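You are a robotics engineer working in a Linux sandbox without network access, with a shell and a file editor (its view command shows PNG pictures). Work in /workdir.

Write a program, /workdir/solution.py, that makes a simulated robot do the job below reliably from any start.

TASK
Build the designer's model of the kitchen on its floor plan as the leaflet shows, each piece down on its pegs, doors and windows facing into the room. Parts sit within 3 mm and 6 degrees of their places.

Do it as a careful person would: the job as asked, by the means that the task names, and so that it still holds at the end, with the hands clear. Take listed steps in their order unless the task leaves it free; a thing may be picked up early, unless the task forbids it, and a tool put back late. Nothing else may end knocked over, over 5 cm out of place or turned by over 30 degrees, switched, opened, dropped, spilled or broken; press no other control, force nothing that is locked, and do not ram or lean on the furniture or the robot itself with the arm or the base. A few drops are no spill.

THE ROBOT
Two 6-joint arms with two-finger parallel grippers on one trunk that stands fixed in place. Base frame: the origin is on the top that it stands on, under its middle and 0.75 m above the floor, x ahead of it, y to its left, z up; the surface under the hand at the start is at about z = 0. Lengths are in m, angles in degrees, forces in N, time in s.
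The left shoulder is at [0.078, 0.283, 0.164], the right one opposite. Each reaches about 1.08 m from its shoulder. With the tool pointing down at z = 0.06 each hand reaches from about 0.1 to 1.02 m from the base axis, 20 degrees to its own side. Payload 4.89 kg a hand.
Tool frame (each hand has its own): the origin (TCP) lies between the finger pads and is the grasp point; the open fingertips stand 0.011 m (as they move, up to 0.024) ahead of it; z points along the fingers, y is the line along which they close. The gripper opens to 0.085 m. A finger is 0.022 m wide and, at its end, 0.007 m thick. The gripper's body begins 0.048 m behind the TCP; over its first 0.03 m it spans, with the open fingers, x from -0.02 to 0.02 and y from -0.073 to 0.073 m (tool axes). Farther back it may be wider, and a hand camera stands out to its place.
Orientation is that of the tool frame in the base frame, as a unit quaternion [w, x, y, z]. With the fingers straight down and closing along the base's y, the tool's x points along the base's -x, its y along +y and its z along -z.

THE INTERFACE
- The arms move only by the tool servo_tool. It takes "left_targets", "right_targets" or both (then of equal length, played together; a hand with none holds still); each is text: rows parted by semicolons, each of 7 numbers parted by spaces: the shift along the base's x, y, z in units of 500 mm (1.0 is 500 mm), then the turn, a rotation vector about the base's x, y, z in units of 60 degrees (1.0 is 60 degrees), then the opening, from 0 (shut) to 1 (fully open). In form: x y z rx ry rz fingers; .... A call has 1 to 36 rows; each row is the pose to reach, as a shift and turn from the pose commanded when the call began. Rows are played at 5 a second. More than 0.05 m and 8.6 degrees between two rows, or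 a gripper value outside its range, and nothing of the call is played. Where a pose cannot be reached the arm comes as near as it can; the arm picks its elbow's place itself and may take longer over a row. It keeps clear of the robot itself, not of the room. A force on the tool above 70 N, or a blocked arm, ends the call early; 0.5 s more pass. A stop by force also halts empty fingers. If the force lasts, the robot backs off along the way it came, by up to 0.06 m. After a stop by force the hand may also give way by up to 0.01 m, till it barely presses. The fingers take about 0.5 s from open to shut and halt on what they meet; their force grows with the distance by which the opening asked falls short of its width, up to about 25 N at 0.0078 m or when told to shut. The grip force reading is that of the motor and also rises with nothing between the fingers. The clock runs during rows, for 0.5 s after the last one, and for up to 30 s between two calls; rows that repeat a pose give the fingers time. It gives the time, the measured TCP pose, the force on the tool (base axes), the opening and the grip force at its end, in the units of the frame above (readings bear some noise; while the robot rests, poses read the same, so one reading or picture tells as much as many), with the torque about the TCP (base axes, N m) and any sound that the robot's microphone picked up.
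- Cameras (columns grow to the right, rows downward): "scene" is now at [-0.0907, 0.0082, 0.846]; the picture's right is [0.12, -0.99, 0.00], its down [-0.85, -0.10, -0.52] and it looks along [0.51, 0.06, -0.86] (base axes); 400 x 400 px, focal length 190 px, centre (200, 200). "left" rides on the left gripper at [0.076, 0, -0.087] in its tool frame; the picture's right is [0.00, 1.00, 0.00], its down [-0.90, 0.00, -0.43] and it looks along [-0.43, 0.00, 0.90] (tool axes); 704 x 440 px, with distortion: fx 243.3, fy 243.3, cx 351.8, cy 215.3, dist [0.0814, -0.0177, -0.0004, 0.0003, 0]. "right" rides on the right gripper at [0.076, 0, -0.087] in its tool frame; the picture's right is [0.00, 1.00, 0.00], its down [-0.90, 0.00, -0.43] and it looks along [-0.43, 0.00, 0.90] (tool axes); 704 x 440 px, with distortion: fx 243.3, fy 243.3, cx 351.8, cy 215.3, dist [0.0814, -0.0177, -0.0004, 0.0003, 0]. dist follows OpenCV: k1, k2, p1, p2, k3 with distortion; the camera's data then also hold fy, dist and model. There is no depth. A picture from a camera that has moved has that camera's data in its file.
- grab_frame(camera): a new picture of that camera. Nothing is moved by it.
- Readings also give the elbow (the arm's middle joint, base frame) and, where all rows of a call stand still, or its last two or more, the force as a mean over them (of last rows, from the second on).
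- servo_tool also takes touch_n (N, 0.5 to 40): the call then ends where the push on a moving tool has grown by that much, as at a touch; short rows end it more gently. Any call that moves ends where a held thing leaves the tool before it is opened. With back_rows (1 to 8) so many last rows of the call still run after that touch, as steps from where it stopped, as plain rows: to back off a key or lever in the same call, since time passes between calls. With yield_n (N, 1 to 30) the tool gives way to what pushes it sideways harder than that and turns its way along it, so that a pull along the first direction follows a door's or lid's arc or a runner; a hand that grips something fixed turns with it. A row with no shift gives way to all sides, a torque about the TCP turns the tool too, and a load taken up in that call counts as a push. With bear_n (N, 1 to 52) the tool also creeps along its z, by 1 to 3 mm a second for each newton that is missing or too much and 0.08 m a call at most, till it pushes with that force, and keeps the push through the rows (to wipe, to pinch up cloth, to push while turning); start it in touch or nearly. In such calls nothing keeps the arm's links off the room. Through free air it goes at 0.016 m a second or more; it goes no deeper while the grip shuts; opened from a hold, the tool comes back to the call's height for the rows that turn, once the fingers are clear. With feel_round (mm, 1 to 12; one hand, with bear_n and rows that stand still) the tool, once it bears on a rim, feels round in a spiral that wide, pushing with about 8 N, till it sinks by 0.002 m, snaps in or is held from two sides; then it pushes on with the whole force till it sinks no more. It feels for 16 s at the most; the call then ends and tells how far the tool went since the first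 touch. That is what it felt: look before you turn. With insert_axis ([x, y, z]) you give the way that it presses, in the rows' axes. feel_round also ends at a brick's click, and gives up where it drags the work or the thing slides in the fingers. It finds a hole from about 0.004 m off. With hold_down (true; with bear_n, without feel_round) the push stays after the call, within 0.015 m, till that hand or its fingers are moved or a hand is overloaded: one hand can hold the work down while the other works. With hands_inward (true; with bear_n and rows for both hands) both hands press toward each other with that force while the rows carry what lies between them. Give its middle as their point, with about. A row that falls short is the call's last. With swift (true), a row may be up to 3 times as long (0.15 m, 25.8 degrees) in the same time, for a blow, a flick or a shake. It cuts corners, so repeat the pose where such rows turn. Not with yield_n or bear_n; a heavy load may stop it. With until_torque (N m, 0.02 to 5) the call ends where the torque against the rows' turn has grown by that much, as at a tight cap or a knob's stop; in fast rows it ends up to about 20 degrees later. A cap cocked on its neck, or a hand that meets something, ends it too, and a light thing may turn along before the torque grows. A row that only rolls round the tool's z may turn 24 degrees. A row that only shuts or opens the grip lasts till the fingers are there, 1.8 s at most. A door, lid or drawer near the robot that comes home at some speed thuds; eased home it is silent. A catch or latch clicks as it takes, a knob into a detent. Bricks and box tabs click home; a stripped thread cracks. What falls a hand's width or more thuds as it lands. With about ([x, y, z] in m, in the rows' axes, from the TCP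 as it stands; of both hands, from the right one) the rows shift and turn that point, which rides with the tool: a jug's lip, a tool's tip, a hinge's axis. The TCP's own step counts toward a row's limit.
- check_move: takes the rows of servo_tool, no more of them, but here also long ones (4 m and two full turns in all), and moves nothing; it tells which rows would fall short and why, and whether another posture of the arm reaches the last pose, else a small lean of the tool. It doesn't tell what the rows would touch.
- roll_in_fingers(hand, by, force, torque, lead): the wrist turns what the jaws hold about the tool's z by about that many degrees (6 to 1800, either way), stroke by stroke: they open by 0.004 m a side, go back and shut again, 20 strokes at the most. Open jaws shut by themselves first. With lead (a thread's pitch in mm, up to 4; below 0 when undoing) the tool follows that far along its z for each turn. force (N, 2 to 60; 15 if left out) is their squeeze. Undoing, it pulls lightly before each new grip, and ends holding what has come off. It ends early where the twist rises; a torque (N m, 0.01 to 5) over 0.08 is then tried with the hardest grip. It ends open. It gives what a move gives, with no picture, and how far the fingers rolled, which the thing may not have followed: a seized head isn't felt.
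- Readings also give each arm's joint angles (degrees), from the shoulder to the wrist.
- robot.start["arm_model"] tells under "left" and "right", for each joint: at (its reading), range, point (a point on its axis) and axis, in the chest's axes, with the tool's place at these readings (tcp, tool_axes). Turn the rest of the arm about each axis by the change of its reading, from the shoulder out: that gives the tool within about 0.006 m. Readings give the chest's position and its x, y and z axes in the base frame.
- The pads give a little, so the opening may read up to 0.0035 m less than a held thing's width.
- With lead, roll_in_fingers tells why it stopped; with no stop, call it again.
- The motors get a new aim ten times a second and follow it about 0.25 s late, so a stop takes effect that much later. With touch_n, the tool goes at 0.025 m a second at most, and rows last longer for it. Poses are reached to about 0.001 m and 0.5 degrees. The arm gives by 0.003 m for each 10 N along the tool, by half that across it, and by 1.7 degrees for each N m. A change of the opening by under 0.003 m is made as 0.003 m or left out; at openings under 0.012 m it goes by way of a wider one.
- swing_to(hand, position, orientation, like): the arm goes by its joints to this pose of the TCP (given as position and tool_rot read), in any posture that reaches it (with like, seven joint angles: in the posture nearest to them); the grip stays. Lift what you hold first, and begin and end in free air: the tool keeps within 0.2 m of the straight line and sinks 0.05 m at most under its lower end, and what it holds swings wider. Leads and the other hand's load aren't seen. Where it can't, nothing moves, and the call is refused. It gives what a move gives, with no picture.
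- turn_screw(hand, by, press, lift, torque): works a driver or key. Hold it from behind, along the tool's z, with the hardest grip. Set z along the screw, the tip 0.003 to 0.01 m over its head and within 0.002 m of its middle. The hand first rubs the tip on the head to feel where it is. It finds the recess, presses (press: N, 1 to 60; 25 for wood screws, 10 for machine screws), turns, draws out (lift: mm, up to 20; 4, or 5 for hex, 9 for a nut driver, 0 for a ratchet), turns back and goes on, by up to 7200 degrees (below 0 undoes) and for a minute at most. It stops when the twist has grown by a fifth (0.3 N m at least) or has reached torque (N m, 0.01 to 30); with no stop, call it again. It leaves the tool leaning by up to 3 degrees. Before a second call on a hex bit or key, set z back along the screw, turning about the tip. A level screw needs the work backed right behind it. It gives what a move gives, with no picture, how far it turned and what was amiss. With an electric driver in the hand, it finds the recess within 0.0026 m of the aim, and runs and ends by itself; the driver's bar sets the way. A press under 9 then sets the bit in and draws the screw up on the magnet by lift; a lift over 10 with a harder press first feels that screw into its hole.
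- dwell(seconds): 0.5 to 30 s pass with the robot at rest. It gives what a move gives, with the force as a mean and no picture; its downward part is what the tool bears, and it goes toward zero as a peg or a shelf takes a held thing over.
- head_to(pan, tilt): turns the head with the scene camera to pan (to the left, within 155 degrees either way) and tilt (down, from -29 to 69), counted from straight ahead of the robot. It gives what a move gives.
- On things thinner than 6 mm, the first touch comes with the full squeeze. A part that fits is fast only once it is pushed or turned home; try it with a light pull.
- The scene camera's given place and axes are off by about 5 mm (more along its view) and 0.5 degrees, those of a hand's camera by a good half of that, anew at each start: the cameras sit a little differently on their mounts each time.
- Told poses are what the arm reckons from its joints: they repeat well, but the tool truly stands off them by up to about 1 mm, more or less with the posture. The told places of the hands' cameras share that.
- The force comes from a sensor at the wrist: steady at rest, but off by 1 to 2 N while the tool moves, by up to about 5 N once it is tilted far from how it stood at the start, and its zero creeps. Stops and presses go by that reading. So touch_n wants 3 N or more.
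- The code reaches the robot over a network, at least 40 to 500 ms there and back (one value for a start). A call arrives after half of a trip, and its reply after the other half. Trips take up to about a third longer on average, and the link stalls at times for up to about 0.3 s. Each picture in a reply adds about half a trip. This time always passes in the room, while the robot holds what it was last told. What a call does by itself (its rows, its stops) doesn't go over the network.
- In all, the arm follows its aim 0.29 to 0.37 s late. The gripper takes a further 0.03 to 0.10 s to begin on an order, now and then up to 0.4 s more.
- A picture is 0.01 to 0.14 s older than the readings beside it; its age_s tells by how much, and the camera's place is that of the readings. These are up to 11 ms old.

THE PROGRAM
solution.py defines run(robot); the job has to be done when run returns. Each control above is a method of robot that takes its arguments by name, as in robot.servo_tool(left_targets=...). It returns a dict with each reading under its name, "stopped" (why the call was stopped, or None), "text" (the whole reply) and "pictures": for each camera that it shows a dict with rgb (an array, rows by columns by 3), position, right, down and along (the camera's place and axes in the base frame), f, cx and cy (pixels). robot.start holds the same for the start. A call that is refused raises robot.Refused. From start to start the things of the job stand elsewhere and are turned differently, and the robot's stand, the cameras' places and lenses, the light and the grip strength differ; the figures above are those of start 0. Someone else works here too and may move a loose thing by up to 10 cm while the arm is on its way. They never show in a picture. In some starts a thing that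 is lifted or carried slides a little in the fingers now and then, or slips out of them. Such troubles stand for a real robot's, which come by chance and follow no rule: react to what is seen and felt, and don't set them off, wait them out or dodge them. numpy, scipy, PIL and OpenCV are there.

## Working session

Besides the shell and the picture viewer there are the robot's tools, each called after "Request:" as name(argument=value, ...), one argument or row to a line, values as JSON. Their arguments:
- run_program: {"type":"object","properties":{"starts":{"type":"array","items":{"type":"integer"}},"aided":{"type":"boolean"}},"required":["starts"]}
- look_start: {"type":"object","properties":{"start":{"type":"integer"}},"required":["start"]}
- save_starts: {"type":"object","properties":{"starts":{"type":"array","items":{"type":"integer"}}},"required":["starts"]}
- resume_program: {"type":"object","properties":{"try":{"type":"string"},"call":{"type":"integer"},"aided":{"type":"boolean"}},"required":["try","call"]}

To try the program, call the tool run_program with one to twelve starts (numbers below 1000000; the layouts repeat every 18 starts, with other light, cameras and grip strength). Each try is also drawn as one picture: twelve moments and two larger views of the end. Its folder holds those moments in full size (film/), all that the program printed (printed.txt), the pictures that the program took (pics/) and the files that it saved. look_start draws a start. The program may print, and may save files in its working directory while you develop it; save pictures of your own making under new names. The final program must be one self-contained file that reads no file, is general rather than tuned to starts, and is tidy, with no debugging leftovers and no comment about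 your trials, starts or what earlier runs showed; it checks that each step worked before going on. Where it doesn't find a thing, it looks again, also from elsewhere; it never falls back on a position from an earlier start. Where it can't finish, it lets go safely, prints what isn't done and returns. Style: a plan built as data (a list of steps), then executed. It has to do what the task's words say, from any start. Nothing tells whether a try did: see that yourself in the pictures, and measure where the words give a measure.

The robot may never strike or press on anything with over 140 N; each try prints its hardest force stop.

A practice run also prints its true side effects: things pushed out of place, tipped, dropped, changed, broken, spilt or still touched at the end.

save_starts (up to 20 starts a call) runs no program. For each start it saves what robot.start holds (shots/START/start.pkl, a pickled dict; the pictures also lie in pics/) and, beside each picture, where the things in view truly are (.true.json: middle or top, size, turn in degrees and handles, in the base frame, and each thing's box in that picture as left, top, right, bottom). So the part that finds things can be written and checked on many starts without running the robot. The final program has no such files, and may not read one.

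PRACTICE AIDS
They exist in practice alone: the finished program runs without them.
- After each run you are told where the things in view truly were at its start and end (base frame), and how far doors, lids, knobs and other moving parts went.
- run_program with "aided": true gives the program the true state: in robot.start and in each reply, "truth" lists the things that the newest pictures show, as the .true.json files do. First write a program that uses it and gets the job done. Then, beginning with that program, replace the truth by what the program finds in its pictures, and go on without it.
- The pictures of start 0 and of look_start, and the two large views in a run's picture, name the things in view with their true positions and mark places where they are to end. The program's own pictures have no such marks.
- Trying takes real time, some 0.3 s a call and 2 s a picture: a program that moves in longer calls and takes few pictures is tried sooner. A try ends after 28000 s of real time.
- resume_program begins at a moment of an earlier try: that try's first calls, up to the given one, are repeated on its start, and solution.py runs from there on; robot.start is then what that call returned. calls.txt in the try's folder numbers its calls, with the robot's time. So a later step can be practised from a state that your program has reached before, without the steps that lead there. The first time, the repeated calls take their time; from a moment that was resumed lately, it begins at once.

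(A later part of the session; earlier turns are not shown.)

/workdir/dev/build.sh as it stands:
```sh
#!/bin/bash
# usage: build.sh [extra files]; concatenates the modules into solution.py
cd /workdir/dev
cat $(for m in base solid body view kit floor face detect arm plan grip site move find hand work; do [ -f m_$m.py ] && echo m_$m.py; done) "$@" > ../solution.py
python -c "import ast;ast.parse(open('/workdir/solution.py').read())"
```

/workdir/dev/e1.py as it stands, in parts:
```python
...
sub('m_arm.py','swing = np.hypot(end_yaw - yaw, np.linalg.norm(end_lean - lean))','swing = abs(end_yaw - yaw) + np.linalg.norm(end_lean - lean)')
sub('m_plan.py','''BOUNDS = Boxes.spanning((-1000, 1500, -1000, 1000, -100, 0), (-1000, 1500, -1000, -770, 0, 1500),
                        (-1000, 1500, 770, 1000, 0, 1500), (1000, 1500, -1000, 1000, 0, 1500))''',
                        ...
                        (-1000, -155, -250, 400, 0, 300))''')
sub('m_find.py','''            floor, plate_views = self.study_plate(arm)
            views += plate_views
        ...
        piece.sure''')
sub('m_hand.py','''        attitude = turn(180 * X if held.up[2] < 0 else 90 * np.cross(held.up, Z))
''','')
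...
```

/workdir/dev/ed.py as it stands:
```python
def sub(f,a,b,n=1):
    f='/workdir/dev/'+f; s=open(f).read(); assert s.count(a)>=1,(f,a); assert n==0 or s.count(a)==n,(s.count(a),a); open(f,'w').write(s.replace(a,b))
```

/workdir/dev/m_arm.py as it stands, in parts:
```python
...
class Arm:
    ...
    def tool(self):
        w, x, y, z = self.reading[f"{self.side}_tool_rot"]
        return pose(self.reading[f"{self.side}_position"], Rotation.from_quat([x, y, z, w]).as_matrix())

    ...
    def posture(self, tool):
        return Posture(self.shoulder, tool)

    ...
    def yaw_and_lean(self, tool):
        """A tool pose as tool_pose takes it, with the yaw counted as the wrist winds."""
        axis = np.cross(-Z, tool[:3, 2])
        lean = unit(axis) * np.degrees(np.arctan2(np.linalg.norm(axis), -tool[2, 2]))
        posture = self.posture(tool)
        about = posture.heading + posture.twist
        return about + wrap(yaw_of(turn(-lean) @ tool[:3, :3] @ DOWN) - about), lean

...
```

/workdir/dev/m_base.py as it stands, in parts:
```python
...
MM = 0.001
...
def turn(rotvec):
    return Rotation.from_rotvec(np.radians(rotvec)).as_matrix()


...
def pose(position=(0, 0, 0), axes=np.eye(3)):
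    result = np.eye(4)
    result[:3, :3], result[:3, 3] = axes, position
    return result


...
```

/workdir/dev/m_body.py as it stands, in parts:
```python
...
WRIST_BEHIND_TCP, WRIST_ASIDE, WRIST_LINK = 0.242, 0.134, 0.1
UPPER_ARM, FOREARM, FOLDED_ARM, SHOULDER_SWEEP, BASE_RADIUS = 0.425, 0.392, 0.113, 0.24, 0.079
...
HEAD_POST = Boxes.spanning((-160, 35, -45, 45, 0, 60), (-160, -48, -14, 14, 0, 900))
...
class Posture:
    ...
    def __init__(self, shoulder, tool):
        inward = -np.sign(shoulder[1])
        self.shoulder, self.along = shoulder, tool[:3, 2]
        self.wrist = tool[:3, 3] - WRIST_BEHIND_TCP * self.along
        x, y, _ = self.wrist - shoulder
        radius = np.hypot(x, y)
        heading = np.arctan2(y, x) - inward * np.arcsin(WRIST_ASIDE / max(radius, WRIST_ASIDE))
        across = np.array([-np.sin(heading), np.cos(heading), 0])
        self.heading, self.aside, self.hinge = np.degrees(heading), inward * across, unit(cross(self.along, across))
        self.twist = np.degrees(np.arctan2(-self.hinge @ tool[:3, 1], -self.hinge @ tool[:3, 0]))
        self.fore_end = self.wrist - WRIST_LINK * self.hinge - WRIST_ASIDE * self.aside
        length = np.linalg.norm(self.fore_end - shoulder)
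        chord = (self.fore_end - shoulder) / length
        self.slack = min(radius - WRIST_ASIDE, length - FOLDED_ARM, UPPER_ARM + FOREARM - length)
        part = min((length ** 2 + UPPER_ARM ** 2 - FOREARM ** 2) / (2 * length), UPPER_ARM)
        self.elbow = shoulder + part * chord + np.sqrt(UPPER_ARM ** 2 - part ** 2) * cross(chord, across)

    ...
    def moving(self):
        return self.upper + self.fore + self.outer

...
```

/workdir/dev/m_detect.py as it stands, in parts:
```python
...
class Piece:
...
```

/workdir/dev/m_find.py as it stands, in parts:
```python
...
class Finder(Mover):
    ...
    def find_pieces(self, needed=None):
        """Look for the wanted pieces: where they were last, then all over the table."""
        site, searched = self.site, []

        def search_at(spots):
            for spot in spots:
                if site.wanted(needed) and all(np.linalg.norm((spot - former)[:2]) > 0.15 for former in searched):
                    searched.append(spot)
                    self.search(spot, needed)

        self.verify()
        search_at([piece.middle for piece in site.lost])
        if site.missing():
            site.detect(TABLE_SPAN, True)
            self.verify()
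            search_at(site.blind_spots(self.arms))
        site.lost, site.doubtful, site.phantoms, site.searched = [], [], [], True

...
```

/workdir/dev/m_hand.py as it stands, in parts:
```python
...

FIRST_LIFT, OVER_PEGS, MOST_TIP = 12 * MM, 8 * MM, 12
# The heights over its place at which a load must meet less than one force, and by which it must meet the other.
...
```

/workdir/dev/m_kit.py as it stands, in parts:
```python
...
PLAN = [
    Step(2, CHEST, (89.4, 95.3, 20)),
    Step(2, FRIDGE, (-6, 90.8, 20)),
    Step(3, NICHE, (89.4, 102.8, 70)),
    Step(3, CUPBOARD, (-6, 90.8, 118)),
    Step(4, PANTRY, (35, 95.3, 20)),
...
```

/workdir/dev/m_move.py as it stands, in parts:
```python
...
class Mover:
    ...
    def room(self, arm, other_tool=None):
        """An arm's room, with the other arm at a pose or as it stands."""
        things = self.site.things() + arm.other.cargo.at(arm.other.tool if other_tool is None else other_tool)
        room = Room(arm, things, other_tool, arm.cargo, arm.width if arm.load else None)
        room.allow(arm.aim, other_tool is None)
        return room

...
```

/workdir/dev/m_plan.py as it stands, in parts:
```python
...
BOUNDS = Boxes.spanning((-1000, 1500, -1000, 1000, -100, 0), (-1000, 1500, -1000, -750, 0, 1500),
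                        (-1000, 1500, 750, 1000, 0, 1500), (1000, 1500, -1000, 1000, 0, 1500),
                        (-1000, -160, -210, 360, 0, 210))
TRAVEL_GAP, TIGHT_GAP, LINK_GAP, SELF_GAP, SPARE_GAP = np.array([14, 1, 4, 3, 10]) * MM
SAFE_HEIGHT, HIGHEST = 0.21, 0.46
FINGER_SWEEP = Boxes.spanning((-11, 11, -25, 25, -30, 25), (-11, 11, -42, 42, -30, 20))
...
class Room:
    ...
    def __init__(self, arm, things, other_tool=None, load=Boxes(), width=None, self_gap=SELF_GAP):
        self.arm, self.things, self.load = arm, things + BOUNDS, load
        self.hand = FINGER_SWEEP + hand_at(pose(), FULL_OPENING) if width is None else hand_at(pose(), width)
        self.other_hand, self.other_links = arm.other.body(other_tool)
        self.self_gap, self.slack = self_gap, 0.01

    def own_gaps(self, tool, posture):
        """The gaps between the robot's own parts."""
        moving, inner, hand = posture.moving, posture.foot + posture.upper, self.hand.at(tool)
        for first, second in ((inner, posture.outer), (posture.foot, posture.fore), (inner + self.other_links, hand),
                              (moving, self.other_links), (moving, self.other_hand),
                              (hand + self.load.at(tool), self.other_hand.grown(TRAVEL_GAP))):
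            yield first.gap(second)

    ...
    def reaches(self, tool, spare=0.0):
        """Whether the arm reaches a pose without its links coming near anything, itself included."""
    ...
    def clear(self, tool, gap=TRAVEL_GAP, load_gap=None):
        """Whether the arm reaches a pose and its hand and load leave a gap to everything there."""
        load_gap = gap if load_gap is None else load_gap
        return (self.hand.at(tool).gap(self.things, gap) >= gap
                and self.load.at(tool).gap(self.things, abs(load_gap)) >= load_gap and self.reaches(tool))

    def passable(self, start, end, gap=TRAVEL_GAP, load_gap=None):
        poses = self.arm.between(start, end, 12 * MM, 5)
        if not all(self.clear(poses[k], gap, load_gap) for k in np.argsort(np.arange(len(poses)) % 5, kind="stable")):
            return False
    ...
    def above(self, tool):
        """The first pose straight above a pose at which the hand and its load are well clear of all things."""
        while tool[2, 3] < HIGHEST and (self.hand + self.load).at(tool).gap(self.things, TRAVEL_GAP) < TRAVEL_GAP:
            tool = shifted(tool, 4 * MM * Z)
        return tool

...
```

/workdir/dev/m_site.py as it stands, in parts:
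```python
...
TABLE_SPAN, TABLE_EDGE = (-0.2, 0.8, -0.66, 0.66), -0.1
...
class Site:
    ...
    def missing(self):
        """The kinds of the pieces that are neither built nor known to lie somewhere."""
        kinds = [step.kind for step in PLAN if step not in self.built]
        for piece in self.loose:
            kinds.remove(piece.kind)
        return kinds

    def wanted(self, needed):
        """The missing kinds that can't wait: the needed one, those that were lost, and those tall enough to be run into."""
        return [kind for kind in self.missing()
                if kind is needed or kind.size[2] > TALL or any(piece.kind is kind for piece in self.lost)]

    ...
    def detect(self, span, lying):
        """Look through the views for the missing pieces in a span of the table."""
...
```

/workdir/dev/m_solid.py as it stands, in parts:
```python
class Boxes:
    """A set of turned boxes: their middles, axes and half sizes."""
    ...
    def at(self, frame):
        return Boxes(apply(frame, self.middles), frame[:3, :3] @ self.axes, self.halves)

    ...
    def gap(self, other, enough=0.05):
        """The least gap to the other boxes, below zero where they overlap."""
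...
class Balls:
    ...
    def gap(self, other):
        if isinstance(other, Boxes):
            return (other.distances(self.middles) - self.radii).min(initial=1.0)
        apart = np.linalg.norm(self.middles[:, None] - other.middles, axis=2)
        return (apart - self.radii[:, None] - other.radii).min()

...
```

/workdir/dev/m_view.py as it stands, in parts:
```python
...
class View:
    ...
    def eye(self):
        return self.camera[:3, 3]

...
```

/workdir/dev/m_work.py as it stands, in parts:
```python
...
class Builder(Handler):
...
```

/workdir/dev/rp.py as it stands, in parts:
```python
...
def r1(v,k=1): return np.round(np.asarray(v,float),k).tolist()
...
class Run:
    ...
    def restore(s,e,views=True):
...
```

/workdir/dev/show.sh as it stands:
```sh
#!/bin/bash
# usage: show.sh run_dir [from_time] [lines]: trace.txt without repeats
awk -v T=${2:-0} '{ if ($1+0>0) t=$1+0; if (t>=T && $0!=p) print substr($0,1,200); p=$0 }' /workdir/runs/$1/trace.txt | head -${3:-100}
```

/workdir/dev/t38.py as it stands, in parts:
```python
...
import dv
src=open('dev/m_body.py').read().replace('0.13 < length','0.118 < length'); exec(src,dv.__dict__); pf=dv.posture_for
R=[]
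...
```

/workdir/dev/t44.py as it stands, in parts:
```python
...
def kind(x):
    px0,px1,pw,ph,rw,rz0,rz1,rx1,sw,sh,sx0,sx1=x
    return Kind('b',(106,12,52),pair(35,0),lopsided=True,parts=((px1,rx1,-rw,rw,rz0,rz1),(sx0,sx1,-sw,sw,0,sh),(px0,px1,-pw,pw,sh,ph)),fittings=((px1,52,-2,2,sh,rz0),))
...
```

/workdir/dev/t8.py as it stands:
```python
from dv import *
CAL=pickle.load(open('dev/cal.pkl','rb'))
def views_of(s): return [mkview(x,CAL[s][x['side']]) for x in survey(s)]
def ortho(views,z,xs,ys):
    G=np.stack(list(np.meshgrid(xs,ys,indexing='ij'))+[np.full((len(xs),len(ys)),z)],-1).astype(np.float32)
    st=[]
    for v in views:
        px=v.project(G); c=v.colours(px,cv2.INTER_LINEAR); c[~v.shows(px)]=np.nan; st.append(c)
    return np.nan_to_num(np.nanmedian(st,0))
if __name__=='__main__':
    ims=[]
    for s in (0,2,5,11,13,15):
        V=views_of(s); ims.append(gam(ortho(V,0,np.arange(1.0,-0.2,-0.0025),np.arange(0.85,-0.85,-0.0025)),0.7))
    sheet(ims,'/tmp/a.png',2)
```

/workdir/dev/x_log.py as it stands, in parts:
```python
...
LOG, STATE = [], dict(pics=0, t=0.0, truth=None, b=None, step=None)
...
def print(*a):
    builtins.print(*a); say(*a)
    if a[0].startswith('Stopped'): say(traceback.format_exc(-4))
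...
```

```bash
cd /workdir/dev && export OMP_NUM_THREADS=1 OPENBLAS_NUM_THREADS=1; mkdir -p old/v030 && cp m_*.py old/v030/; cat m_solid.py; cat > mkres.py <<'E'
"""mkres.py RUN t [event]: writes dev/x_res.py that restores the state at that event; prints the call to resume from."""
from rp import *
import base64, zlib
R=Run(sys.argv[1]); e=R.at(float(sys.argv[2]),*(sys.argv[3:] or ['mend'])); d=e[1]
calls=[l.split() for l in open(R.dir+'/calls.txt')]
n=0; pics=0
for c in calls:
    if c[3]=='grab_frame':
        if pics==d['pic']: break
        pics+=1
    if float(c[1])>d['t']+0.01: break
    n=int(c[0])
print('event',e[0],'t',d['t'],'call',n,'built',len(d['built']))
blob=base64.b64encode(zlib.compress(pickle.dumps(d))).decode()
open('/workdir/dev/x_res.py','w').write('''
import base64, zlib
SNAP = pickle.loads(zlib.decompress(base64.b64decode("%s")))
def _restore(b):
    d = SNAP; STATE.update(b=b)
    site = b.site = Site(d['floor'], np.eye(4), [])
    site.leaflet = Boxes(**d['leaflet']); site.bare_racks = Boxes(**d['racks']); site.built = tuple(PLAN[i] for i in d['built'])
    KD = {st.kind.name: st.kind for st in PLAN}
    def mk(p): return Piece(**{k: (KD[v] if k == 'kind' else v) for k, v in p.items() if k in Piece.__dataclass_fields__})
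    site.loose = [mk(p) for p in d['loose']]; site.lost = [mk(p) for p in d['lost']]; site.searched = True
    for a in b.arms:
        x = d['arms'][a.side]; a.aim, a.mount, a.opening = x['aim'], x['mount'], x['opening']
Builder.survey = _restore
''' % blob)
E
cd /workdir; dev/show.sh 030_start10 100 32 | cut -c1-150
```

```text
class Boxes:
    """A set of turned boxes: their middles, axes and half sizes."""

    def __init__(self, middles=(), axes=(), halves=()):
        self.middles = np.reshape(middles, (-1, 3))
        self.axes = np.reshape(axes, (-1, 3, 3))
        self.halves = np.reshape(halves, (-1, 3))

    @classmethod
    def spanning(cls, *spans):
        """Boxes from (x0, x1, y0, y1, z0, z1), given in mm."""
        ends = np.reshape(spans, (-1, 3, 2)) * MM
        return cls(ends.mean(2), [np.eye(3)] * len(ends), np.ptp(ends, axis=2) / 2)

    def __len__(self):
        return len(self.middles)

    def __add__(self, other):
        return Boxes(*(np.concatenate([getattr(self, name), getattr(other, name)])
                       for name in ("middles", "axes", "halves")))

    def __getitem__(self, index):
        return Boxes(self.middles[index], self.axes[index], self.halves[index])

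    def at(self, frame):
        return Boxes(apply(frame, self.middles), frame[:3, :3] @ self.axes, self.halves)

    def grown(self, margin):
        return Boxes(self.middles, self.axes, self.halves + margin)

    def widened(self, margin):
        """The boxes grown sideways only."""
        return Boxes(self.middles, self.axes, self.halves + margin * np.sqrt(np.maximum(1 - self.axes[:, 2] ** 2, 0)))

    def corners(self):
        signs = np.array(list(itertools.product((-1, 1), repeat=3)))
        return self.middles[:, None] + (signs * self.halves[:, None]) @ self.axes.transpose(0, 2, 1)

    def distances(self, points):
        """Distance of each point from each box, as boxes by points."""
        local = (np.reshape(points, (1, -1, 3)) - self.middles[:, None]) @ self.axes
        return np.linalg.norm(np.maximum(np.abs(local) - self.halves[:, None], 0), axis=2)

    def hide(self, eye, points):
        """Which of the points lie behind or inside a box, as seen from the eye."""
        origin = (eye - self.middles)[:, None] @ self.axes
        ways = (points - eye) @ self.axes + 1e-12
        near = (-np.sign(ways) * self.halves[:, None] - origin) / ways
        far = (np.sign(ways) * self.halves[:, None] - origin) / ways
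        enter, leave = near.max(2), far.min(2)
        return ((enter < leave) & (enter < 1) & (leave > 0)).any(0)

    def gap(self, other, enough=0.05):
        """The least gap to the other boxes, below zero where they overlap."""
        if not len(self) or not len(other):
            return enough
        reach = np.linalg.norm(self.halves, axis=1)
        theirs, mine = np.nonzero(other.distances(self.middles) - reach < enough)
        if not len(mine):
            return enough
        first, second = self.axes[mine].transpose(0, 2, 1), other.axes[theirs].transpose(0, 2, 1)
        crossed = unit(np.cross(first[:, :, None], second[:, None]).reshape(-1, 9, 3))
        ways = np.concatenate([first, second, crossed], axis=1)
        apart = np.abs(ways @ (other.middles[theirs] - self.middles[mine])[:, :, None])
        apart -= np.abs(ways @ self.axes[mine]) @ self.halves[mine][:, :, None]
        apart -= np.abs(ways @ other.axes[theirs]) @ other.halves[theirs][:, :, None]
        apart[np.linalg.norm(ways, axis=2) < 0.5] = -np.inf
        return min(enough, apart.max(axis=1).min())


@dataclass
class Balls:
    """A set of balls, which stands for the round links of an arm."""
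    middles: np.ndarray
    radii: np.ndarray

    def __add__(self, other):
        return Balls(np.vstack([self.middles, other.middles]), np.r_[self.radii, other.radii])

    def gap(self, other):
        if isinstance(other, Boxes):
            return (other.distances(self.middles) - self.radii).min(initial=1.0)
        apart = np.linalg.norm(self.middles[:, None] - other.middles, axis=2)
        return (apart - self.radii[:, None] - other.radii).min()

    def hide(self, eye, points):
        """Which of the points lie behind the links, whose joints show slimmer than the room that they take."""
        ways, offsets = unit(points - eye), self.middles - eye
        along = ways @ offsets.T
        aside = (offsets ** 2).sum(1) - along ** 2
        before = along < np.linalg.norm(points - eye, axis=1)[:, None]
        return ((aside < (0.6 * self.radii + 0.019) ** 2) & (along > 0) & before).any(1)
  110 calibrate 0.99 [-1.7,1.6,0.6] [-0.19,0.37,-0.06]
  161 calibrate 0.99 [-1.5,1.7,0.4] [-0.17,0.31,0.04]
  161 survey [0.354,-0.059] -84.9 missing ['microwave'] []
  214 Trouble: the left arm fell short.
  227 Trouble: the left arm fell short.
  252 Trouble: the left arm fell short.
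  277 Trouble: the left arm fell short.
  299 Trouble: the left arm fell short.
  299 examine microwave False 0.58 -> 0.57 [-0.08,0.07,0.01] true-est None
  299 detect [-0.2,0.8,-0.66,0.66] missing ['microwave'] [('fridg', 86, '[0.656,0.26,0.016]', '[0.0,0.0,1.0]'), ('sink ', 86, '[0.459,0.226,0.021]', '
  332 Trouble: the left arm fell short.
  336 Trouble: the left arm fell short.
  340 Trouble: the left arm fell short.
  344 Trouble: the left arm fell short.
  348 Trouble: the left arm fell short.
  348 examine microwave False 0.61 -> 0.58 [0.44,-0.08,0.03] true-est None
  356 Trouble: the left arm fell short.
  360 Trouble: the left arm fell short.
  386 examine microwave False 0.58 -> 0.38 [-0.08,-0.05,0.01] true-est None
  386 detect [-0.2,0.8,-0.66,0.66] missing ['microwave'] [('fridg', 86, '[0.656,0.26,0.016]', '[0.0,0.0,1.0]'), ('sink ', 86, '[0.459,0.226,0.021]', '
  386 PICK drawer chest left [0.3,-0.33,0.02] w33 o49 contact [-0.0,0.0,35.0] lean 0 merit 0.97
  415   over 0.97 true-est [-0.7,-0.4,0.0] 0
  442   sight* 0.98 0.99 0.88/0.89/172 at [-0.2,0.6,24.2][0.1,0.1,0.1] slid [-0.6,0.4,0.2][0.0,0.2,-0.1] sd0.3 true [-0.5,0.7,-0.3] -0
  448   sight* 0.94 0.99 0.92/0.92/174 at [-0.3,-0.7,7.9][0.2,0.2,0.1] slid [-1.1,0.4,0.7][0.1,0.2,0.0] sd0.3 true [0.5,0.9,0.3] -0
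  461   push True [0.0,-0.7,0.3] 0.1 [0.4,-1.2,0.2] 0.1 [0.2,-1.0,0.1] -0.4 [0.6,0.3,3.5] 1.3
  461   sight* 0.89 0.99 0.85/0.85/174 at [-0.0,-0.2,0.1][-0.0,0.1,-0.5] slid [-0.8,0.1,0.3][-0.1,0.2,-0.1] sd0.3 true [-0.2,1.0,0.1] 0
  468   stands drawer chest True 0.95/0.95/76 [-0.3,0.2,-0.5][0.1,0.5,-0.2] looks 0 true [-0.2,0.1,0.0] -0
  468 PICK fridge left [0.54,0.26,0.05] w50 o66 contact [0.0,-0.0,83.0] lean 0 merit 0.97
  498   over 0.94 true-est [-0.7,0.2,0.0] 0
  532   sight* 0.94 0.91 0.90/0.92/233 at [-0.4,-0.6,20.0][-0.4,-0.0,-0.1] slid [-0.6,-0.3,0.5][-0.1,-0.1,-0.2] sd0.2 true [-0.4,-0.5,0.2] -0
  538   sight* 0.93 0.91 0.87/0.89/218 at [0.6,-0.1,8.0][0.2,-0.2,-0.1] slid [-0.6,-0.4,0.4][0.1,-0.1,-0.0] sd0.2 true [-0.4,0.2,0.3] -0
  551   push True [0.1,-1.1,0.0] -0.0 [-0.3,-0.2,-0.8] 0.3 [-1.2,-0.5,-0.8] -0.0 [-1.0,0.4,3.3] 1.3
```

```bash
cd /workdir && export OMP_NUM_THREADS=1 OPENBLAS_NUM_THREADS=1; cat > dev/u22.py <<'E'
from rp import *
def show(R,t0,t1):
  for e in R.log:
    if e[0]=='pic' or not t0<e[1]['t']<t1 or e[0] not in('mend',): continue
    b=R.restore(e,False)
    a=b.by['left']; t=a.tool; p=a.posture(t); room=b.room(a)
    yaw,lean=a.yaw_and_lean(t)
    print(round(e[1]['t']),e[0],r1(t[:3,3],3),'yaw',r1(yaw,0),r1(lean,0),'J',a.reading['left_joint angles'],'slack',r1(p.slack,3),'tw',r1(p.twist,0),'own',r1(np.array(list(room.own_gaps(t,p)))/MM,0),'post',r1(p.moving.gap(HEAD_POST)/MM,0),r1(room.hand.at(t).gap(HEAD_POST)/MM,0),'R',r1(b.by['right'].tool[:3,3],2), r1(a.force,0))
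show(Run('030_start10'),200,370); show(Run('030_start13'),3030,3045)
print(Run('030_start10').start['arm_model']['left']['range'])
E
python dev/u22.py
```

```text
214 mend [0.224, 0.243, 0.328] yaw 91.0 [16.0, -81.0, 0.0] J [72.7, -27.0, 0.0, 155.6, 167.1, 169.9, 131.4] slack 0.063 tw 131.0 own [17.0, 29.0, 129.0, 359.0, 541.0, 50.0] post 138.0 50.0 R [0.46, -0.3, 0.38] [1.0, -2.0, -1.0]
227 mend [0.229, 0.243, 0.327] yaw 91.0 [16.0, -81.0, 0.0] J [71.5, -24.8, 0.0, 155.9, 174.8, 169.0, 126.3] slack 0.06 tw 126.0 own [15.0, 26.0, 130.0, 360.0, 539.0, 50.0] post 139.0 50.0 R [0.46, -0.3, 0.38] [0.0, -2.0, -0.0]
252 mend [0.228, 0.243, 0.327] yaw 91.0 [16.0, -81.0, 0.0] J [71.5, -24.8, 0.0, 155.9, 174.8, 169.0, 126.3] slack 0.06 tw 126.0 own [15.0, 26.0, 130.0, 360.0, 539.0, 50.0] post 139.0 50.0 R [0.46, -0.3, 0.38] [-0.0, -2.0, -0.0]
277 mend [0.229, 0.243, 0.327] yaw 91.0 [16.0, -81.0, 0.0] J [71.5, -24.8, 0.0, 155.9, 174.8, 169.0, 126.3] slack 0.06 tw 126.0 own [15.0, 26.0, 130.0, 360.0, 539.0, 50.0] post 139.0 50.0 R [0.46, -0.3, 0.38] [0.0, -2.0, 0.0]
299 mend [0.229, 0.243, 0.327] yaw 91.0 [16.0, -81.0, 0.0] J [71.5, -24.8, 0.0, 155.9, 174.8, 169.0, 126.3] slack 0.06 tw 126.0 own [15.0, 26.0, 130.0, 360.0, 539.0, 50.0] post 139.0 50.0 R [0.46, -0.3, 0.38] [0.0, -2.0, -0.0]
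332 mend [0.229, 0.243, 0.327] yaw 91.0 [16.0, -81.0, 0.0] J [71.5, -24.8, 0.0, 155.9, 174.8, 169.0, 126.3] slack 0.06 tw 126.0 own [15.0, 26.0, 130.0, 360.0, 539.0, 50.0] post 139.0 50.0 R [0.46, -0.3, 0.38] [0.0, -2.0, -0.0]
336 mend [0.228, 0.243, 0.327] yaw 91.0 [16.0, -81.0, 0.0] J [71.5, -24.8, 0.0, 155.9, 174.8, 169.0, 126.3] slack 0.06 tw 126.0 own [15.0, 26.0, 130.0, 360.0, 539.0, 50.0] post 139.0 50.0 R [0.46, -0.3, 0.38] [0.0, -2.0, -0.0]
340 mend [0.229, 0.243, 0.327] yaw 91.0 [16.0, -81.0, 0.0] J [71.5, -24.8, 0.0, 155.9, 174.8, 169.0, 126.3] slack 0.06 tw 126.0 own [15.0, 26.0, 130.0, 360.0, 539.0, 50.0] post 139.0 50.0 R [0.46, -0.3, 0.38] [0.0, -2.0, -0.0]
344 mend [0.229, 0.243, 0.327] yaw 91.0 [16.0, -81.0, 0.0] J [71.5, -24.8, 0.0, 155.9, 174.8, 169.0, 126.3] slack 0.06 tw 126.0 own [15.0, 26.0, 130.0, 360.0, 539.0, 50.0] post 139.0 50.0 R [0.46, -0.3, 0.38] [-0.0, -2.0, -0.0]
348 mend [0.228, 0.243, 0.327] yaw 91.0 [16.0, -81.0, 0.0] J [71.5, -24.8, 0.0, 155.9, 174.8, 169.0, 126.3] slack 0.06 tw 126.0 own [15.0, 26.0, 130.0, 360.0, 539.0, 50.0] post 139.0 50.0 R [0.46, -0.3, 0.38] [0.0, -2.0, -1.0]
356 mend [0.229, 0.243, 0.327] yaw 91.0 [16.0, -81.0, 0.0] J [71.5, -24.8, 0.0, 155.9, 174.8, 169.0, 126.3] slack 0.06 tw 126.0 own [15.0, 26.0, 130.0, 360.0, 539.0, 50.0] post 139.0 50.0 R [0.46, -0.3, 0.38] [0.0, -2.0, -0.0]
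360 mend [0.228, 0.243, 0.327] yaw 91.0 [16.0, -81.0, 0.0] J [71.5, -24.8, 0.0, 155.9, 174.8, 169.0, 126.3] slack 0.06 tw 126.0 own [15.0, 26.0, 130.0, 360.0, 539.0, 50.0] post 139.0 50.0 R [0.46, -0.3, 0.38] [0.0, -2.0, -0.0]
3039 mend [0.233, 0.239, 0.319] yaw 102.0 [17.0, -80.0, 0.0] J [70.9, -22.0, 0.0, 155.8, 174.7, 169.7, 138.1] slack 0.061 tw 137.0 own [15.0, 27.0, 133.0, 322.0, 619.0, 50.0] post 129.0 50.0 R [0.44, -0.42, 0.32] [0.0, 1.0, 0.0]
[[-170.0, 170.0], [-95.0, 112.0], [0.0, 0.0], [2.0, 164.0], [-66.0, 273.0], [-170.0, 170.0], [-175.0, 175.0]]
```

```bash
cd /workdir/dev && export OMP_NUM_THREADS=1 OPENBLAS_NUM_THREADS=1; python - <<'E'
from ed import sub
sub('m_body.py','''        self.slack = min(radius - WRIST_ASIDE, length - FOLDED_ARM, UPPER_ARM + FOREARM - length)
''','''        self.slack = min(radius - WRIST_ASIDE, length - FOLDED_ARM, UPPER_ARM + FOREARM - length,
                         WRIST_BEHIND_TCP * (0.98 - abs(self.along @ across)))
''')
sub('m_find.py','''        if site.missing():
            site.detect(TABLE_SPAN, True)''','''        if site.wanted(needed):
            site.detect(TABLE_SPAN, True)''')
sub('m_plan.py','''        self.arm, self.things, self.load = arm, things + BOUNDS, load
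''','''        self.arm, self.things, self.load = arm, things + BOUNDS, load
        self.swaying = load.at(pose(axes=turn(MOST_TIP * Y))) + load.at(pose(axes=turn(-MOST_TIP * Y)))
''')
sub('m_plan.py','''        """Whether the arm reaches a pose and its hand and load leave a gap to everything there."""
        load_gap = gap if load_gap is None else load_gap
        return (self.hand.at(tool).gap(self.things, gap) >= gap
                and self.load.at(tool).gap(self.things, abs(load_gap)) >= load_gap and self.reaches(tool))
''','''        """Whether the arm reaches a pose and its hand and load leave a gap to everything there.

        Without a gap of its own, the load keeps that of the hand even if it tips in the fingers.
        """
        load, load_gap = (self.swaying, gap) if load_gap is None else (self.load, load_gap)
        return (self.hand.at(tool).gap(self.things, gap) >= gap
                and load.at(tool).gap(self.things, abs(load_gap)) >= load_gap and self.reaches(tool))
''')
sub('m_plan.py','(self.hand + self.load).at(tool).gap(self.things, TRAVEL_GAP)','(self.hand + self.swaying).at(tool).gap(self.things, TRAVEL_GAP)')
sub('m_plan.py','SAFE_HEIGHT, HIGHEST = 0.21, 0.46','SAFE_HEIGHT, HIGHEST, MOST_TIP = 0.21, 0.46, 13')
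sub('m_hand.py','FIRST_LIFT, OVER_PEGS, MOST_TIP = 12 * MM, 8 * MM, 12','FIRST_LIFT, OVER_PEGS = 12 * MM, 8 * MM')
E
grep -n "\.clear(\|\.passable(\|\.above(" m_*.py | cut -c1-170; cd ..; dev/show.sh 030_start14 1670 6 | cut -c1-120; python dev/mkres.py 030_start14 1692
```

```text
m_hand.py:80:            if (self.gets_to(arm, self.room(arm).above(tool), transfer.park)
m_hand.py:81:                    and laden.way(shifted(tool, FIRST_LIFT * Z), laden.above(transfer.goal @ grip.tool)) is not None):
m_hand.py:91:        hover = room.above(transfer.tool_at(piece))
m_hand.py:93:        if high[2, 3] > hover[2, 3] + 0.03 and room.passable(hover, high):
m_hand.py:96:            arm.move(self.room(arm).above(transfer.tool_at(piece)))
m_hand.py:129:            if room.clear(trial, 4 * MM, 9 * MM):
m_hand.py:145:            for tool in itertools.islice((tool for tool in vantages if all(room.clear(tool) for room in rooms)), 12):
m_hand.py:198:            self.go(arm, self.room(arm).above(station))
m_hand.py:245:            if hand_fits(tool, widths, room.things) and room.reaches(tool, SPARE_GAP) and self.way(arm, room.above(tool)) is not None:
m_move.py:42:        end = self.room(arm).above(arm.aim)
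m_plan.py:66:        if not all(self.clear(poses[k], gap, load_gap) for k in np.argsort(np.arange(len(poses)) % 5, kind="stable")):
m_plan.py:79:        if min(start[2, 3], goal[2, 3]) >= lowest - MM and self.clear(start) and self.passable(start, goal):
m_plan.py:83:            if self.clear(first) and self.clear(last) and self.passable(first, last):
m_plan.py:84:                upright = all(self.passable(*leg, TIGHT_GAP, -TIGHT_GAP) for leg in ((start, first), (goal, last)))
m_plan.py:90:        start = self.above(start)
m_plan.py:101:            if node not in ways and self.passable(ways[parent][-1], tool):
m_plan.py:103:                if self.passable(tool, tool_pose(hub[:3], hub[3])):
m_plan.py:119:            if not (out and back and self.passable(out[-1], back[-1])):
m_plan.py:123:                skip = next((k for k in range(len(rest) - 1, 0, -1) if self.passable(corners[-1], rest[k])), 0)
m_plan.py:153:                and self.clear(tool, 20 * MM) and self.reaches(tool, SPARE_GAP))
 1676   sight* 0.86 0.91 0.91/0.91/47 at [-0.3,0.0,19.1][-0.0,0.5,0.0] slid [-0.2,0.0,0.0][0.0,0.3,0.0] sd0.7 true [0.4,
 1679   sight* 0.88 0.90 0.85/0.87/48 at [-0.2,0.1,7.7][0.1,0.4,0.0] slid [-0.2,-0.1,-0.5][0.0,0.6,0.0] sd0.6 true [0.3,
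 1688   push True [0.0,0.2,-0.1] 0.1 [0.1,0.4,-0.1] 0.0 [0.0,0.5,0.0] 0.2 [0.0,0.3,2.7] 0.7
 1688   sight* 0.82 0.90 0.89/0.89/28 at [-0.1,-0.2,-0.3][-0.0,0.1,0.1] slid [-0.0,-0.0,-0.2][0.0,0.9,0.0] sd0.7 true [0
 1692   stands microwave True 0.70/0.72/46 [-0.0,-0.2,-0.4][0.1,-0.0,0.0] looks 0 true [0.2,0.1,0.5] -0
 1692 PICK hutch wall left [0.26,0.51,0.08] w12 o28 contact [103.0,0.0,125.0] lean 0 merit -1.06
event mend t 1691.7 call 780 built 16
```

```bash
cd /workdir && dev/build.sh x_log.py x_res.py
```

```text
(no output)
```

Request:
resume_program(
  try="030_start14",
  call=780,
  aided=true,
)

```text
start 14: the program ran to its end; ended at 2079 s after 177 calls; force stops 0; side effects: none; picture: runs/031_start14/film.png
truly, at the start (base frame, m): model floor middle [0.361, 0.057, 0.013], turned -94.0 degrees; model drawer chest middle [0.335, -0.201, 0.028], turned -33.0 degrees; model beadboard niche middle [0.604, -0.3, 0.017], turned -13.0 degrees; model china cupboard middle [0.414, -0.221, 0.024], turned -102.0 degrees; model pantry middle [0.155, -0.311, 0.066], turned 130.0 degrees; model pantry middle [0.619, -0.228, 0.066], turned -97.0 degrees; model crown molding middle [0.223, -0.243, 0.006], turned 103.0 degrees; model fridge middle [0.561, 0.416, 0.052], turned 87.0 degrees; model fridge cupboard middle [0.588, 0.348, 0.016], turned 177.0 degrees; model island base middle [0.32, 0.33, 0.025], turned -178.0 degrees; model sink unit middle [0.467, 0.378, 0.024], turned -173.0 degrees; model sink counter middle [0.388, 0.334, 0.012], turned -175.0 degrees; model microwave middle [0.439, -0.3, 0.009], turned 18.0 degrees; model hutch wall middle [0.261, 0.509, 0.078], turned 10.0 degrees; model patio door wall middle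 [0.372, -0.393, 0.071], turned -94.0 degrees; model window wall middle [0.369, -0.443, 0.063], turned -94.0 degrees
truly, at the end (base frame, m): model floor middle [0.361, 0.057, 0.013], turned -94.0 degrees; model drawer chest middle [0.45, -0.038, 0.048], turned -94.0 degrees; model beadboard niche middle [0.458, -0.039, 0.087], turned -93.0 degrees; model china cupboard middle [0.455, -0.039, 0.121], turned -93.0 degrees; model pantry middle [0.447, -0.092, 0.086], turned -94.0 degrees; model pantry middle [0.454, 0.016, 0.086], turned -94.0 degrees; model crown molding middle [0.451, -0.038, 0.151], turned 86.0 degrees; model fridge middle [0.452, 0.057, 0.072], turned -94.0 degrees; model fridge cupboard middle [0.452, 0.057, 0.134], turned -94.0 degrees; model island base middle [0.308, 0.094, 0.045], turned -94.0 degrees; model island top middle [0.308, 0.094, 0.068], turned 86.0 degrees; model sink unit middle [0.319, 0.201, 0.044], turned -94.0 degrees; model sink counter middle [0.319, 0.201, 0.073], turned -94.0 degrees; model microwave middle [0.367, 0.2, 0.08], turned -94.0 degrees; model pedal bin middle [0.431, 0.193, 0.032], turned -135.0 degrees; model hutch wall middle [0.476, -0.01, 0.09], turned 86.0 degrees
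The kitchen is built.
```

```bash
cd /workdir; dev/show.sh 031_start14 0 24 | cut -c1-170
```

```text
    0 PICK hutch wall left [0.26,0.51,0.08] w12 o28 contact [103.0,0.0,125.0] lean 0 merit -1.06
 1721   over 0.79 true-est [-0.4,0.7,0.0] 0
 1743   sight* 0.83 0.79 0.53/0.56/62 SLID 0.94/0.95/64 at [-19.2,8.0,192.0][-0.1,5.3,-0.1] slid [-1.6,-0.1,0.5][0.0,-5.4,-0.1] sd1.0 true [0.2,4.2,-8.8] -0
 1756   sight* 0.76 0.78 0.90/0.90/126 at [-9.4,9.8,15.9][0.4,-0.3,-0.0] slid [-0.8,-0.3,-0.5][-0.0,-5.2,-0.1] sd1.0 true [0.8,3.7,-9.2] -0
 1760   sight* 0.84 0.78 0.97/0.95/174 at [0.0,-0.0,7.5][-0.1,-0.1,-0.0] slid [-0.8,-0.0,-1.1][0.1,-5.0,-0.1] sd0.9 true [0.6,3.4,-9.2] -0
 1768   push True [0.0,-0.2,0.3] 0.3 [-0.1,-1.0,-0.2] -0.6 [-0.1,-1.0,0.4] -0.1 [-0.1,-1.1,1.9] 1.0
 1768   sight* 0.80 0.78 0.99/0.99/186 at [0.1,-0.1,-0.2][0.0,0.1,0.0] slid [-0.8,-0.2,-1.1][-0.0,-5.3,-0.1] sd0.9 true [0.8,3.0,-10.0] -0
 1773   stands hutch wall True 0.94/0.96/86 [0.3,-0.0,-0.7][-0.0,-0.5,-0.0] looks 0 true [0.6,-0.6,-0.0] 180
 1773 PICK arch left [0.27,0.46,0.08] w12 o28 contact [-2.0,0.0,126.0] lean 12 merit 0.88
 1790   over 0.87 true-est None
 1813   sight* 0.81 0.90 0.94/0.94/156 at [-9.0,-0.3,143.9][0.1,-0.3,0.0] slid [0.0,0.3,0.4][0.0,-0.2,-0.1] sd0.4 true None
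 1822   sight* 0.78 0.90 0.92/0.93/326 at [-9.2,0.3,15.6][0.1,0.3,0.1] slid [0.0,0.0,0.1][-0.0,-0.1,-0.0] sd0.3 true None
 1826   sight* 0.89 0.91 0.85/0.91/299 at [0.3,0.6,8.4][0.1,-0.2,0.1] slid [0.2,0.3,0.3][0.0,-0.0,-0.2] sd0.4 true None
 1835   push True [1.6,0.3,-0.3] -0.1 [1.6,0.0,-0.2] 0.9 [1.1,-0.3,0.0] 0.1 [1.0,-0.8,2.9] 1.4
 1835   sight* 0.88 0.91 0.82/0.89/299 at [0.2,-0.1,0.1][-0.1,-0.0,-0.0] slid [-0.2,-0.1,0.0][-0.1,-0.1,-0.2] sd0.4 true None
 1838   stands arch True 0.84/0.86/98 [0.4,0.1,-0.2][0.0,-0.1,0.1] looks 0 true None
 1853 face patio door wall True looks 1
 1853 PICK patio door wall right [0.37,-0.39,0.07] w12 o28 contact [0.0,0.0,110.0] lean 0 merit 0.97
 1873   over 0.94 true-est None
 1907   sight* 0.85 0.84 0.93/0.95/96 at [9.9,-9.3,176.1][0.2,0.1,-0.5] slid [0.2,1.6,0.1][-0.1,0.0,-0.2] sd0.9 true None
 1918   sight* 0.85 0.83 1.00/1.00/232 at [7.9,-9.9,15.9][0.2,0.0,0.1] slid [0.1,0.9,-0.4][-0.3,0.1,-0.0] sd0.4 true [0.2,0.1,0.6] 0
 1922   sight* 0.83 0.83 0.94/0.96/235 at [0.6,0.6,7.5][0.3,0.2,-0.0] slid [0.1,1.0,-1.7][-0.4,0.3,-0.0] sd0.5 true [0.3,-0.3,0.4] 0
 1932   push True [0.0,0.4,0.1] 0.3 [-0.2,0.3,0.6] 0.5 [0.1,-0.1,0.2] -0.4 [-0.4,-0.2,2.1] 0.6
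 1932   sight* 0.83 0.83 0.95/0.96/176 at [1.4,-0.2,-1.1][-0.1,-0.6,-0.2] slid [-0.0,0.9,-2.2][-0.4,0.1,-0.2] sd0.9 true [-0.5,-0.6,0.5] -1
```

```bash
cd /workdir && export OMP_NUM_THREADS=1 OPENBLAS_NUM_THREADS=1; dev/build.sh x_log.py && (timeout 560 python dev/dry.py 7 12 > /tmp/d1.txt 2>&1 & timeout 560 python dev/dry.py 17 4 > /tmp/d2.txt 2>&1; wait); tail -n 4 /tmp/d1.txt /tmp/d2.txt | cut -c1-200
```

```text
==> /tmp/d1.txt <==
Trouble: the microwave can't be taken.
Trouble: the microwave can't be taken.
  FAILED the troubles can't be mended
  cpu 290 robot 894

==> /tmp/d2.txt <==
layout 4
   island top right w55 o71 contact [ 0. 54.  7.] sh 0.33 lean 12 12 merit -0.36 park [1] shun 0
   set down island top [0.28 0.35 0.  ]
  cpu 149 robot 1259
```

```bash
cd /workdir && export OMP_NUM_THREADS=1 OPENBLAS_NUM_THREADS=1; uniq -c /tmp/d1.txt | cut -c1-200; cat /tmp/d2.txt | cut -c1-200; cat dev/dry.py dev/u15.py
```

```text
      1 layout 7
      1    set down pantry [ 0.65 -0.4   0.  ]
      1   cpu 104 robot 1243
      1 layout 12
      4 Trouble: the microwave can't be taken.
      1   FAILED the troubles can't be mended
      1   cpu 290 robot 894
layout 17
   crown molding right w33 o49 contact [1. 0. 9.] sh 0.48 lean 22 22 merit 0.36 park [0] shun 0
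   set down crown molding [ 0.35 -0.22  0.  ]
  cpu 105 robot 1229
layout 4
   island top right w55 o71 contact [ 0. 54.  7.] sh 0.33 lean 12 12 merit -0.36 park [1] shun 0
   set down island top [0.28 0.35 0.  ]
  cpu 149 robot 1259
from t8 import *
import t24, traceback, copy
KD={st.kind.name:st.kind for st in PLAN}
def layout(s):
    P=[Piece(KD[p.kind.name],p.pose,faced=True) for p in t24.pieces_of(s)]
    if s==2: P.append(Piece(PANTRY,flat_pose(0.253,0.151,0.0335,-173)@pose((0,0,0),turn(90*Y))@pose(-PANTRY.middle),tumbled=True))
    if s==5: P.append(Piece(PANTRY,flat_pose(0.355,-0.577,0,30)))
    if s==11: P.append(Piece(CROWN,flat_pose(-0.04,-0.299,0,-22)))
    if s==14: P.append(Piece(COUNTER,[flat_pose(*t['centre'][:2],0,t['yaw']) for k,t in truth(survey(s)).items() if 'counter' in k[0]][0]))
    if s==16:
        p=[q for q in P if q.kind is PATIO_WALL][0].pose; P.append(Piece(WINDOW_WALL,p@pose((0.05,0,0))))
    return P
class Fake:
    class Refused(Exception): pass
    def __init__(s):
        s.start=pickle.load(open('shots/0/start.pkl','rb')); s.r=dict(s.start); s.t=0; s.shut={}
    def servo_tool(s,left_targets=None,right_targets=None,**o):
        side='left' if left_targets else 'right'; rows=np.array([r.split() for r in (left_targets or right_targets).split(';')],float)
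        assert len(rows)<=36
        d=np.diff(np.vstack([np.zeros(6),rows[:,:6]]),axis=0); assert np.linalg.norm(d[:,:3],axis=1).max()<=0.1
        R=Rotation.from_rotvec(np.radians(60*np.vstack([np.zeros(3),rows[:,3:6]]))); assert np.degrees((R[1:]*R[:-1].inv()).magnitude()).max()<8.6
        T=tool_of(s.r,side); T=pose(T[:3,3]+rows[-1,:3]*0.5,turn(rows[-1,3:6]*60)@T[:3,:3]); q=Rotation.from_matrix(T[:3,:3]).as_quat()
        s.r=dict(s.r); s.r[side+'_position']=T[:3,3]; s.r[side+'_tool_rot']=[q[3],*q[:3]]; s.r[side+'_width']=max(rows[-1,6]*0.085,s.shut.get(side,0) if rows[-1,6]==0 else 0)
        s.t+=len(rows)/5+0.8; return s.r
class Dummy: pass
def look(self):
    v=Dummy(); v.eye=apply(self.tool,CAMERA_AT); v.camera=None; self.robot.t+=0.5; return v
Arm.look=look
Site.note=lambda s,v:None
Site.register=lambda s,*a:np.eye(4)
Arm.falls_short=lambda s,e:False
Load.fit=lambda s,v,tool,o:Fit(tool@s.hold,None,np.zeros(99,int),np.ones(99,bool),np.zeros(99,int))
class Dry(Builder):
    def survey(self):
        s=self.s; self.site=site=Site(CAL[s]['F'],CAL[s]['B'],[]); site.loose=layout(s)
        site.searched=True
        for p in site.loose: p.sure=p.faced=True
        for a in self.arms: a.move(survey_poses(a)[1][-1])
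    def face(self,p): p.faced=True
    def examine(self,p): p.sure=True
    def sight_load(self,arm,w): return arm.load.fit([],arm.tool,None).pose
    def stands(self,a,s): return True
    def push(self,a,h): a.move(h); return True
    def watch(self,arm,g,e):
        r=super().watch(arm,g,e); k=arm.load.piece.kind; n=g[:3,:3]@arm.load.across
        ray=e[-1]-apply(g,k.middle) if r else Z
        if not r: print('   watch',k.name,r,'broadside %.2f dist %.2f'%(abs(unit(ray)@n),np.linalg.norm(ray)),flush=True)
        return r
    def set_down(self,a,g):
        print('   set down',a.load.piece.kind.name,g[:3,3].round(2)); super().set_down(a,g)
    def pick(self,p,t):
        self.robot.shut[t.arm.side]=t.grip.width; g=t.grip
        lean=lambda f:np.degrees(np.arccos(np.clip(-(f@g.tool)[2,2],-1,1)))
        m=g.merit(p.kind,(p.pose,t.goal))
        if VERB or m<0.55 and p.kind is not HUTCH_WALL: print('  ',p.kind.name,t.arm.side,'w%.0f o%.0f'%(g.width/MM,t.opening/MM),'contact',(g.contact/MM).round(),'sh %.2f'%g.shallow,'lean %.0f %.0f'%(lean(p.pose),lean(t.goal)),'merit %.2f'%m,'park',[k for k,q in enumerate(t.arm.other.parks) if q is t.park],'shun',len(self.shunned),flush=True)
        super().pick(p,t)
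import dv; dv.TRIES=4
VERB='-v' in sys.argv
if __name__=='__main__':
  for s in [int(a) for a in sys.argv[1:] if a!='-v']:
    rb=Fake(); b=Dry(rb); b.s=s; t0=time.time(); print('layout',s,flush=True)
    try:
        b.survey()
        b.carry_out(PLAN); b.finish()
    except (GivingUp,Trouble) as e: print('  FAILED',e)
    print('  cpu',round(time.time()-t0),'robot',round(rb.t),flush=True)
from dry import *
s=int(sys.argv[1]); name=sys.argv[2]
b=Dry(Fake()); b.s=s; b.survey(); site=b.site
step=[st for st in PLAN if st.kind.name==name][0]
site.built=tuple(PLAN[:PLAN.index(step)])
for st in site.built: site.loose.remove([p for p in site.loose if p.kind is st.kind][0])
p=[p for p in site.loose if p.kind is step.kind][0]; things=site.things(p); print(p.middle,yaw_of(p.pose))
for a in b.arms:
  C=collections.Counter(); best=[]
  for g in grips_for(p.kind,tuple(Z)):
    T=p.pose@g.tool; q=a.posture(T); m=g.merit(p.kind,(p.pose,p.pose))
    if m<-2.5: C['merit']+=1; continue
    if q.slack<0.01: C['slack']+=1; continue
    if abs(q.twist)>170: C['twist']+=1; continue
    if not hand_fits(T,(g.width,g.width+0.006),things+BOUNDS): C['fit']+=1; continue
    r=Room(a,things,a.other.parks[int(sys.argv[3])],Boxes(),g.width+0.006); G=np.array([[*r.own_gaps(t,a.posture(t)),a.posture(t).moving.gap(r.things),a.posture(t).slack] for t in (T,shifted(T,0.035*Z))]).min(0)
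    r=Room(a,things,a.other.parks[int(sys.argv[3])]); t=shifted(T,0.055*Z); G2=np.array(list(r.own_gaps(t,a.posture(t))))
    best.append((round(min(G.min(),G2.min()-0.006)*1000),round(m,2),round(q.heading),(np.minimum(G,0.099)*1000).round().tolist(),(np.minimum(G2,0.099)*1000).round().tolist()))
  print(a.side,C,len(best))
  for x in sorted(best,reverse=True)[:6]: print(x)
import dv
_t=dv.transfers
def tr(*a):
    for t in _t(*a):
        T=t.tool_at(p); print('cand',t.arm.side,T[:3,3].round(3),'yaw,lean',np.round(np.r_[t.arm.yaw_and_lean(T)][:3]),'head',round(t.arm.posture(T).heading),'park',[k for k,q in enumerate(t.arm.other.parks) if q is t.park],'hover',b.room(t.arm).above(T)[2,3].round(3),'reach',b.room(t.arm,t.park).reaches(b.room(t.arm).above(T)),'gets',b.gets_to(t.arm,b.room(t.arm).above(T),t.park),flush=True); yield t
    print('end')
dv.transfers=tr
t0=time.time()
try: b.fetch(step)
except Trouble as e: print(e)
print(time.time()-t0)
```

```bash
cd /workdir && export OMP_NUM_THREADS=1 OPENBLAS_NUM_THREADS=1; timeout 500 python dev/u15.py 12 microwave 0 | cut -c1-200
```

```text
[ 0.19200819 -0.40000907  0.0085    ] -134.40442845668588
right Counter({'slack': 648, 'fit': 292, 'twist': 94}) 10
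(-72, np.float64(0.4), -58, [-45.0, -22.0, -72.0, 99.0, 99.0, 50.0, -60.0, 13.0], [-10.0, 34.0, -57.0, 99.0, 99.0, 50.0])
(-72, np.float64(0.24), -58, [-44.0, -20.0, -72.0, 99.0, 99.0, 50.0, -60.0, 15.0], [-9.0, 35.0, -57.0, 99.0, 99.0, 50.0])
(-72, np.float64(0.11), -58, [-44.0, -19.0, -72.0, 99.0, 99.0, 50.0, -60.0, 16.0], [-8.0, 36.0, -56.0, 99.0, 99.0, 50.0])
(-72, np.float64(-0.1), -58, [-43.0, -17.0, -72.0, 99.0, 99.0, 50.0, -60.0, 17.0], [-7.0, 38.0, -55.0, 99.0, 99.0, 50.0])
(-73, np.float64(0.56), -58, [-46.0, -24.0, -73.0, 99.0, 99.0, 50.0, -60.0, 11.0], [-11.0, 32.0, -58.0, 99.0, 99.0, 50.0])
(-78, np.float64(0.56), -58, [-46.0, -24.0, -78.0, 99.0, 99.0, 50.0, -60.0, 11.0], [-11.0, 32.0, -63.0, 99.0, 99.0, 50.0])
left Counter({'slack': 296, 'fit': 287}) 461
(-16, np.float64(0.56), -70, [99.0, 99.0, -7.0, 2.0, 61.0, 50.0, -7.0, 42.0], [99.0, 99.0, -10.0, 44.0, 56.0, 50.0])
(-16, np.float64(0.4), -70, [99.0, 99.0, -6.0, 4.0, 60.0, 50.0, -7.0, 41.0], [99.0, 99.0, -10.0, 45.0, 56.0, 50.0])
(-16, np.float64(0.24), -70, [99.0, 99.0, -6.0, 5.0, 60.0, 50.0, -7.0, 41.0], [99.0, 99.0, -10.0, 46.0, 56.0, 50.0])
(-16, np.float64(0.11), -70, [99.0, 99.0, -6.0, 6.0, 59.0, 50.0, -7.0, 41.0], [99.0, 99.0, -10.0, 47.0, 55.0, 50.0])
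(-16, np.float64(-0.1), -70, [99.0, 99.0, -5.0, 6.0, 59.0, 50.0, -7.0, 41.0], [99.0, 99.0, -10.0, 47.0, 54.0, 50.0])
(-17, np.float64(0.7), -70, [99.0, 99.0, -8.0, 1.0, 61.0, 50.0, -7.0, 42.0], [99.0, 99.0, -11.0, 42.0, 57.0, 50.0])
end
end
end
the microwave can't be taken
43.53386092185974
```

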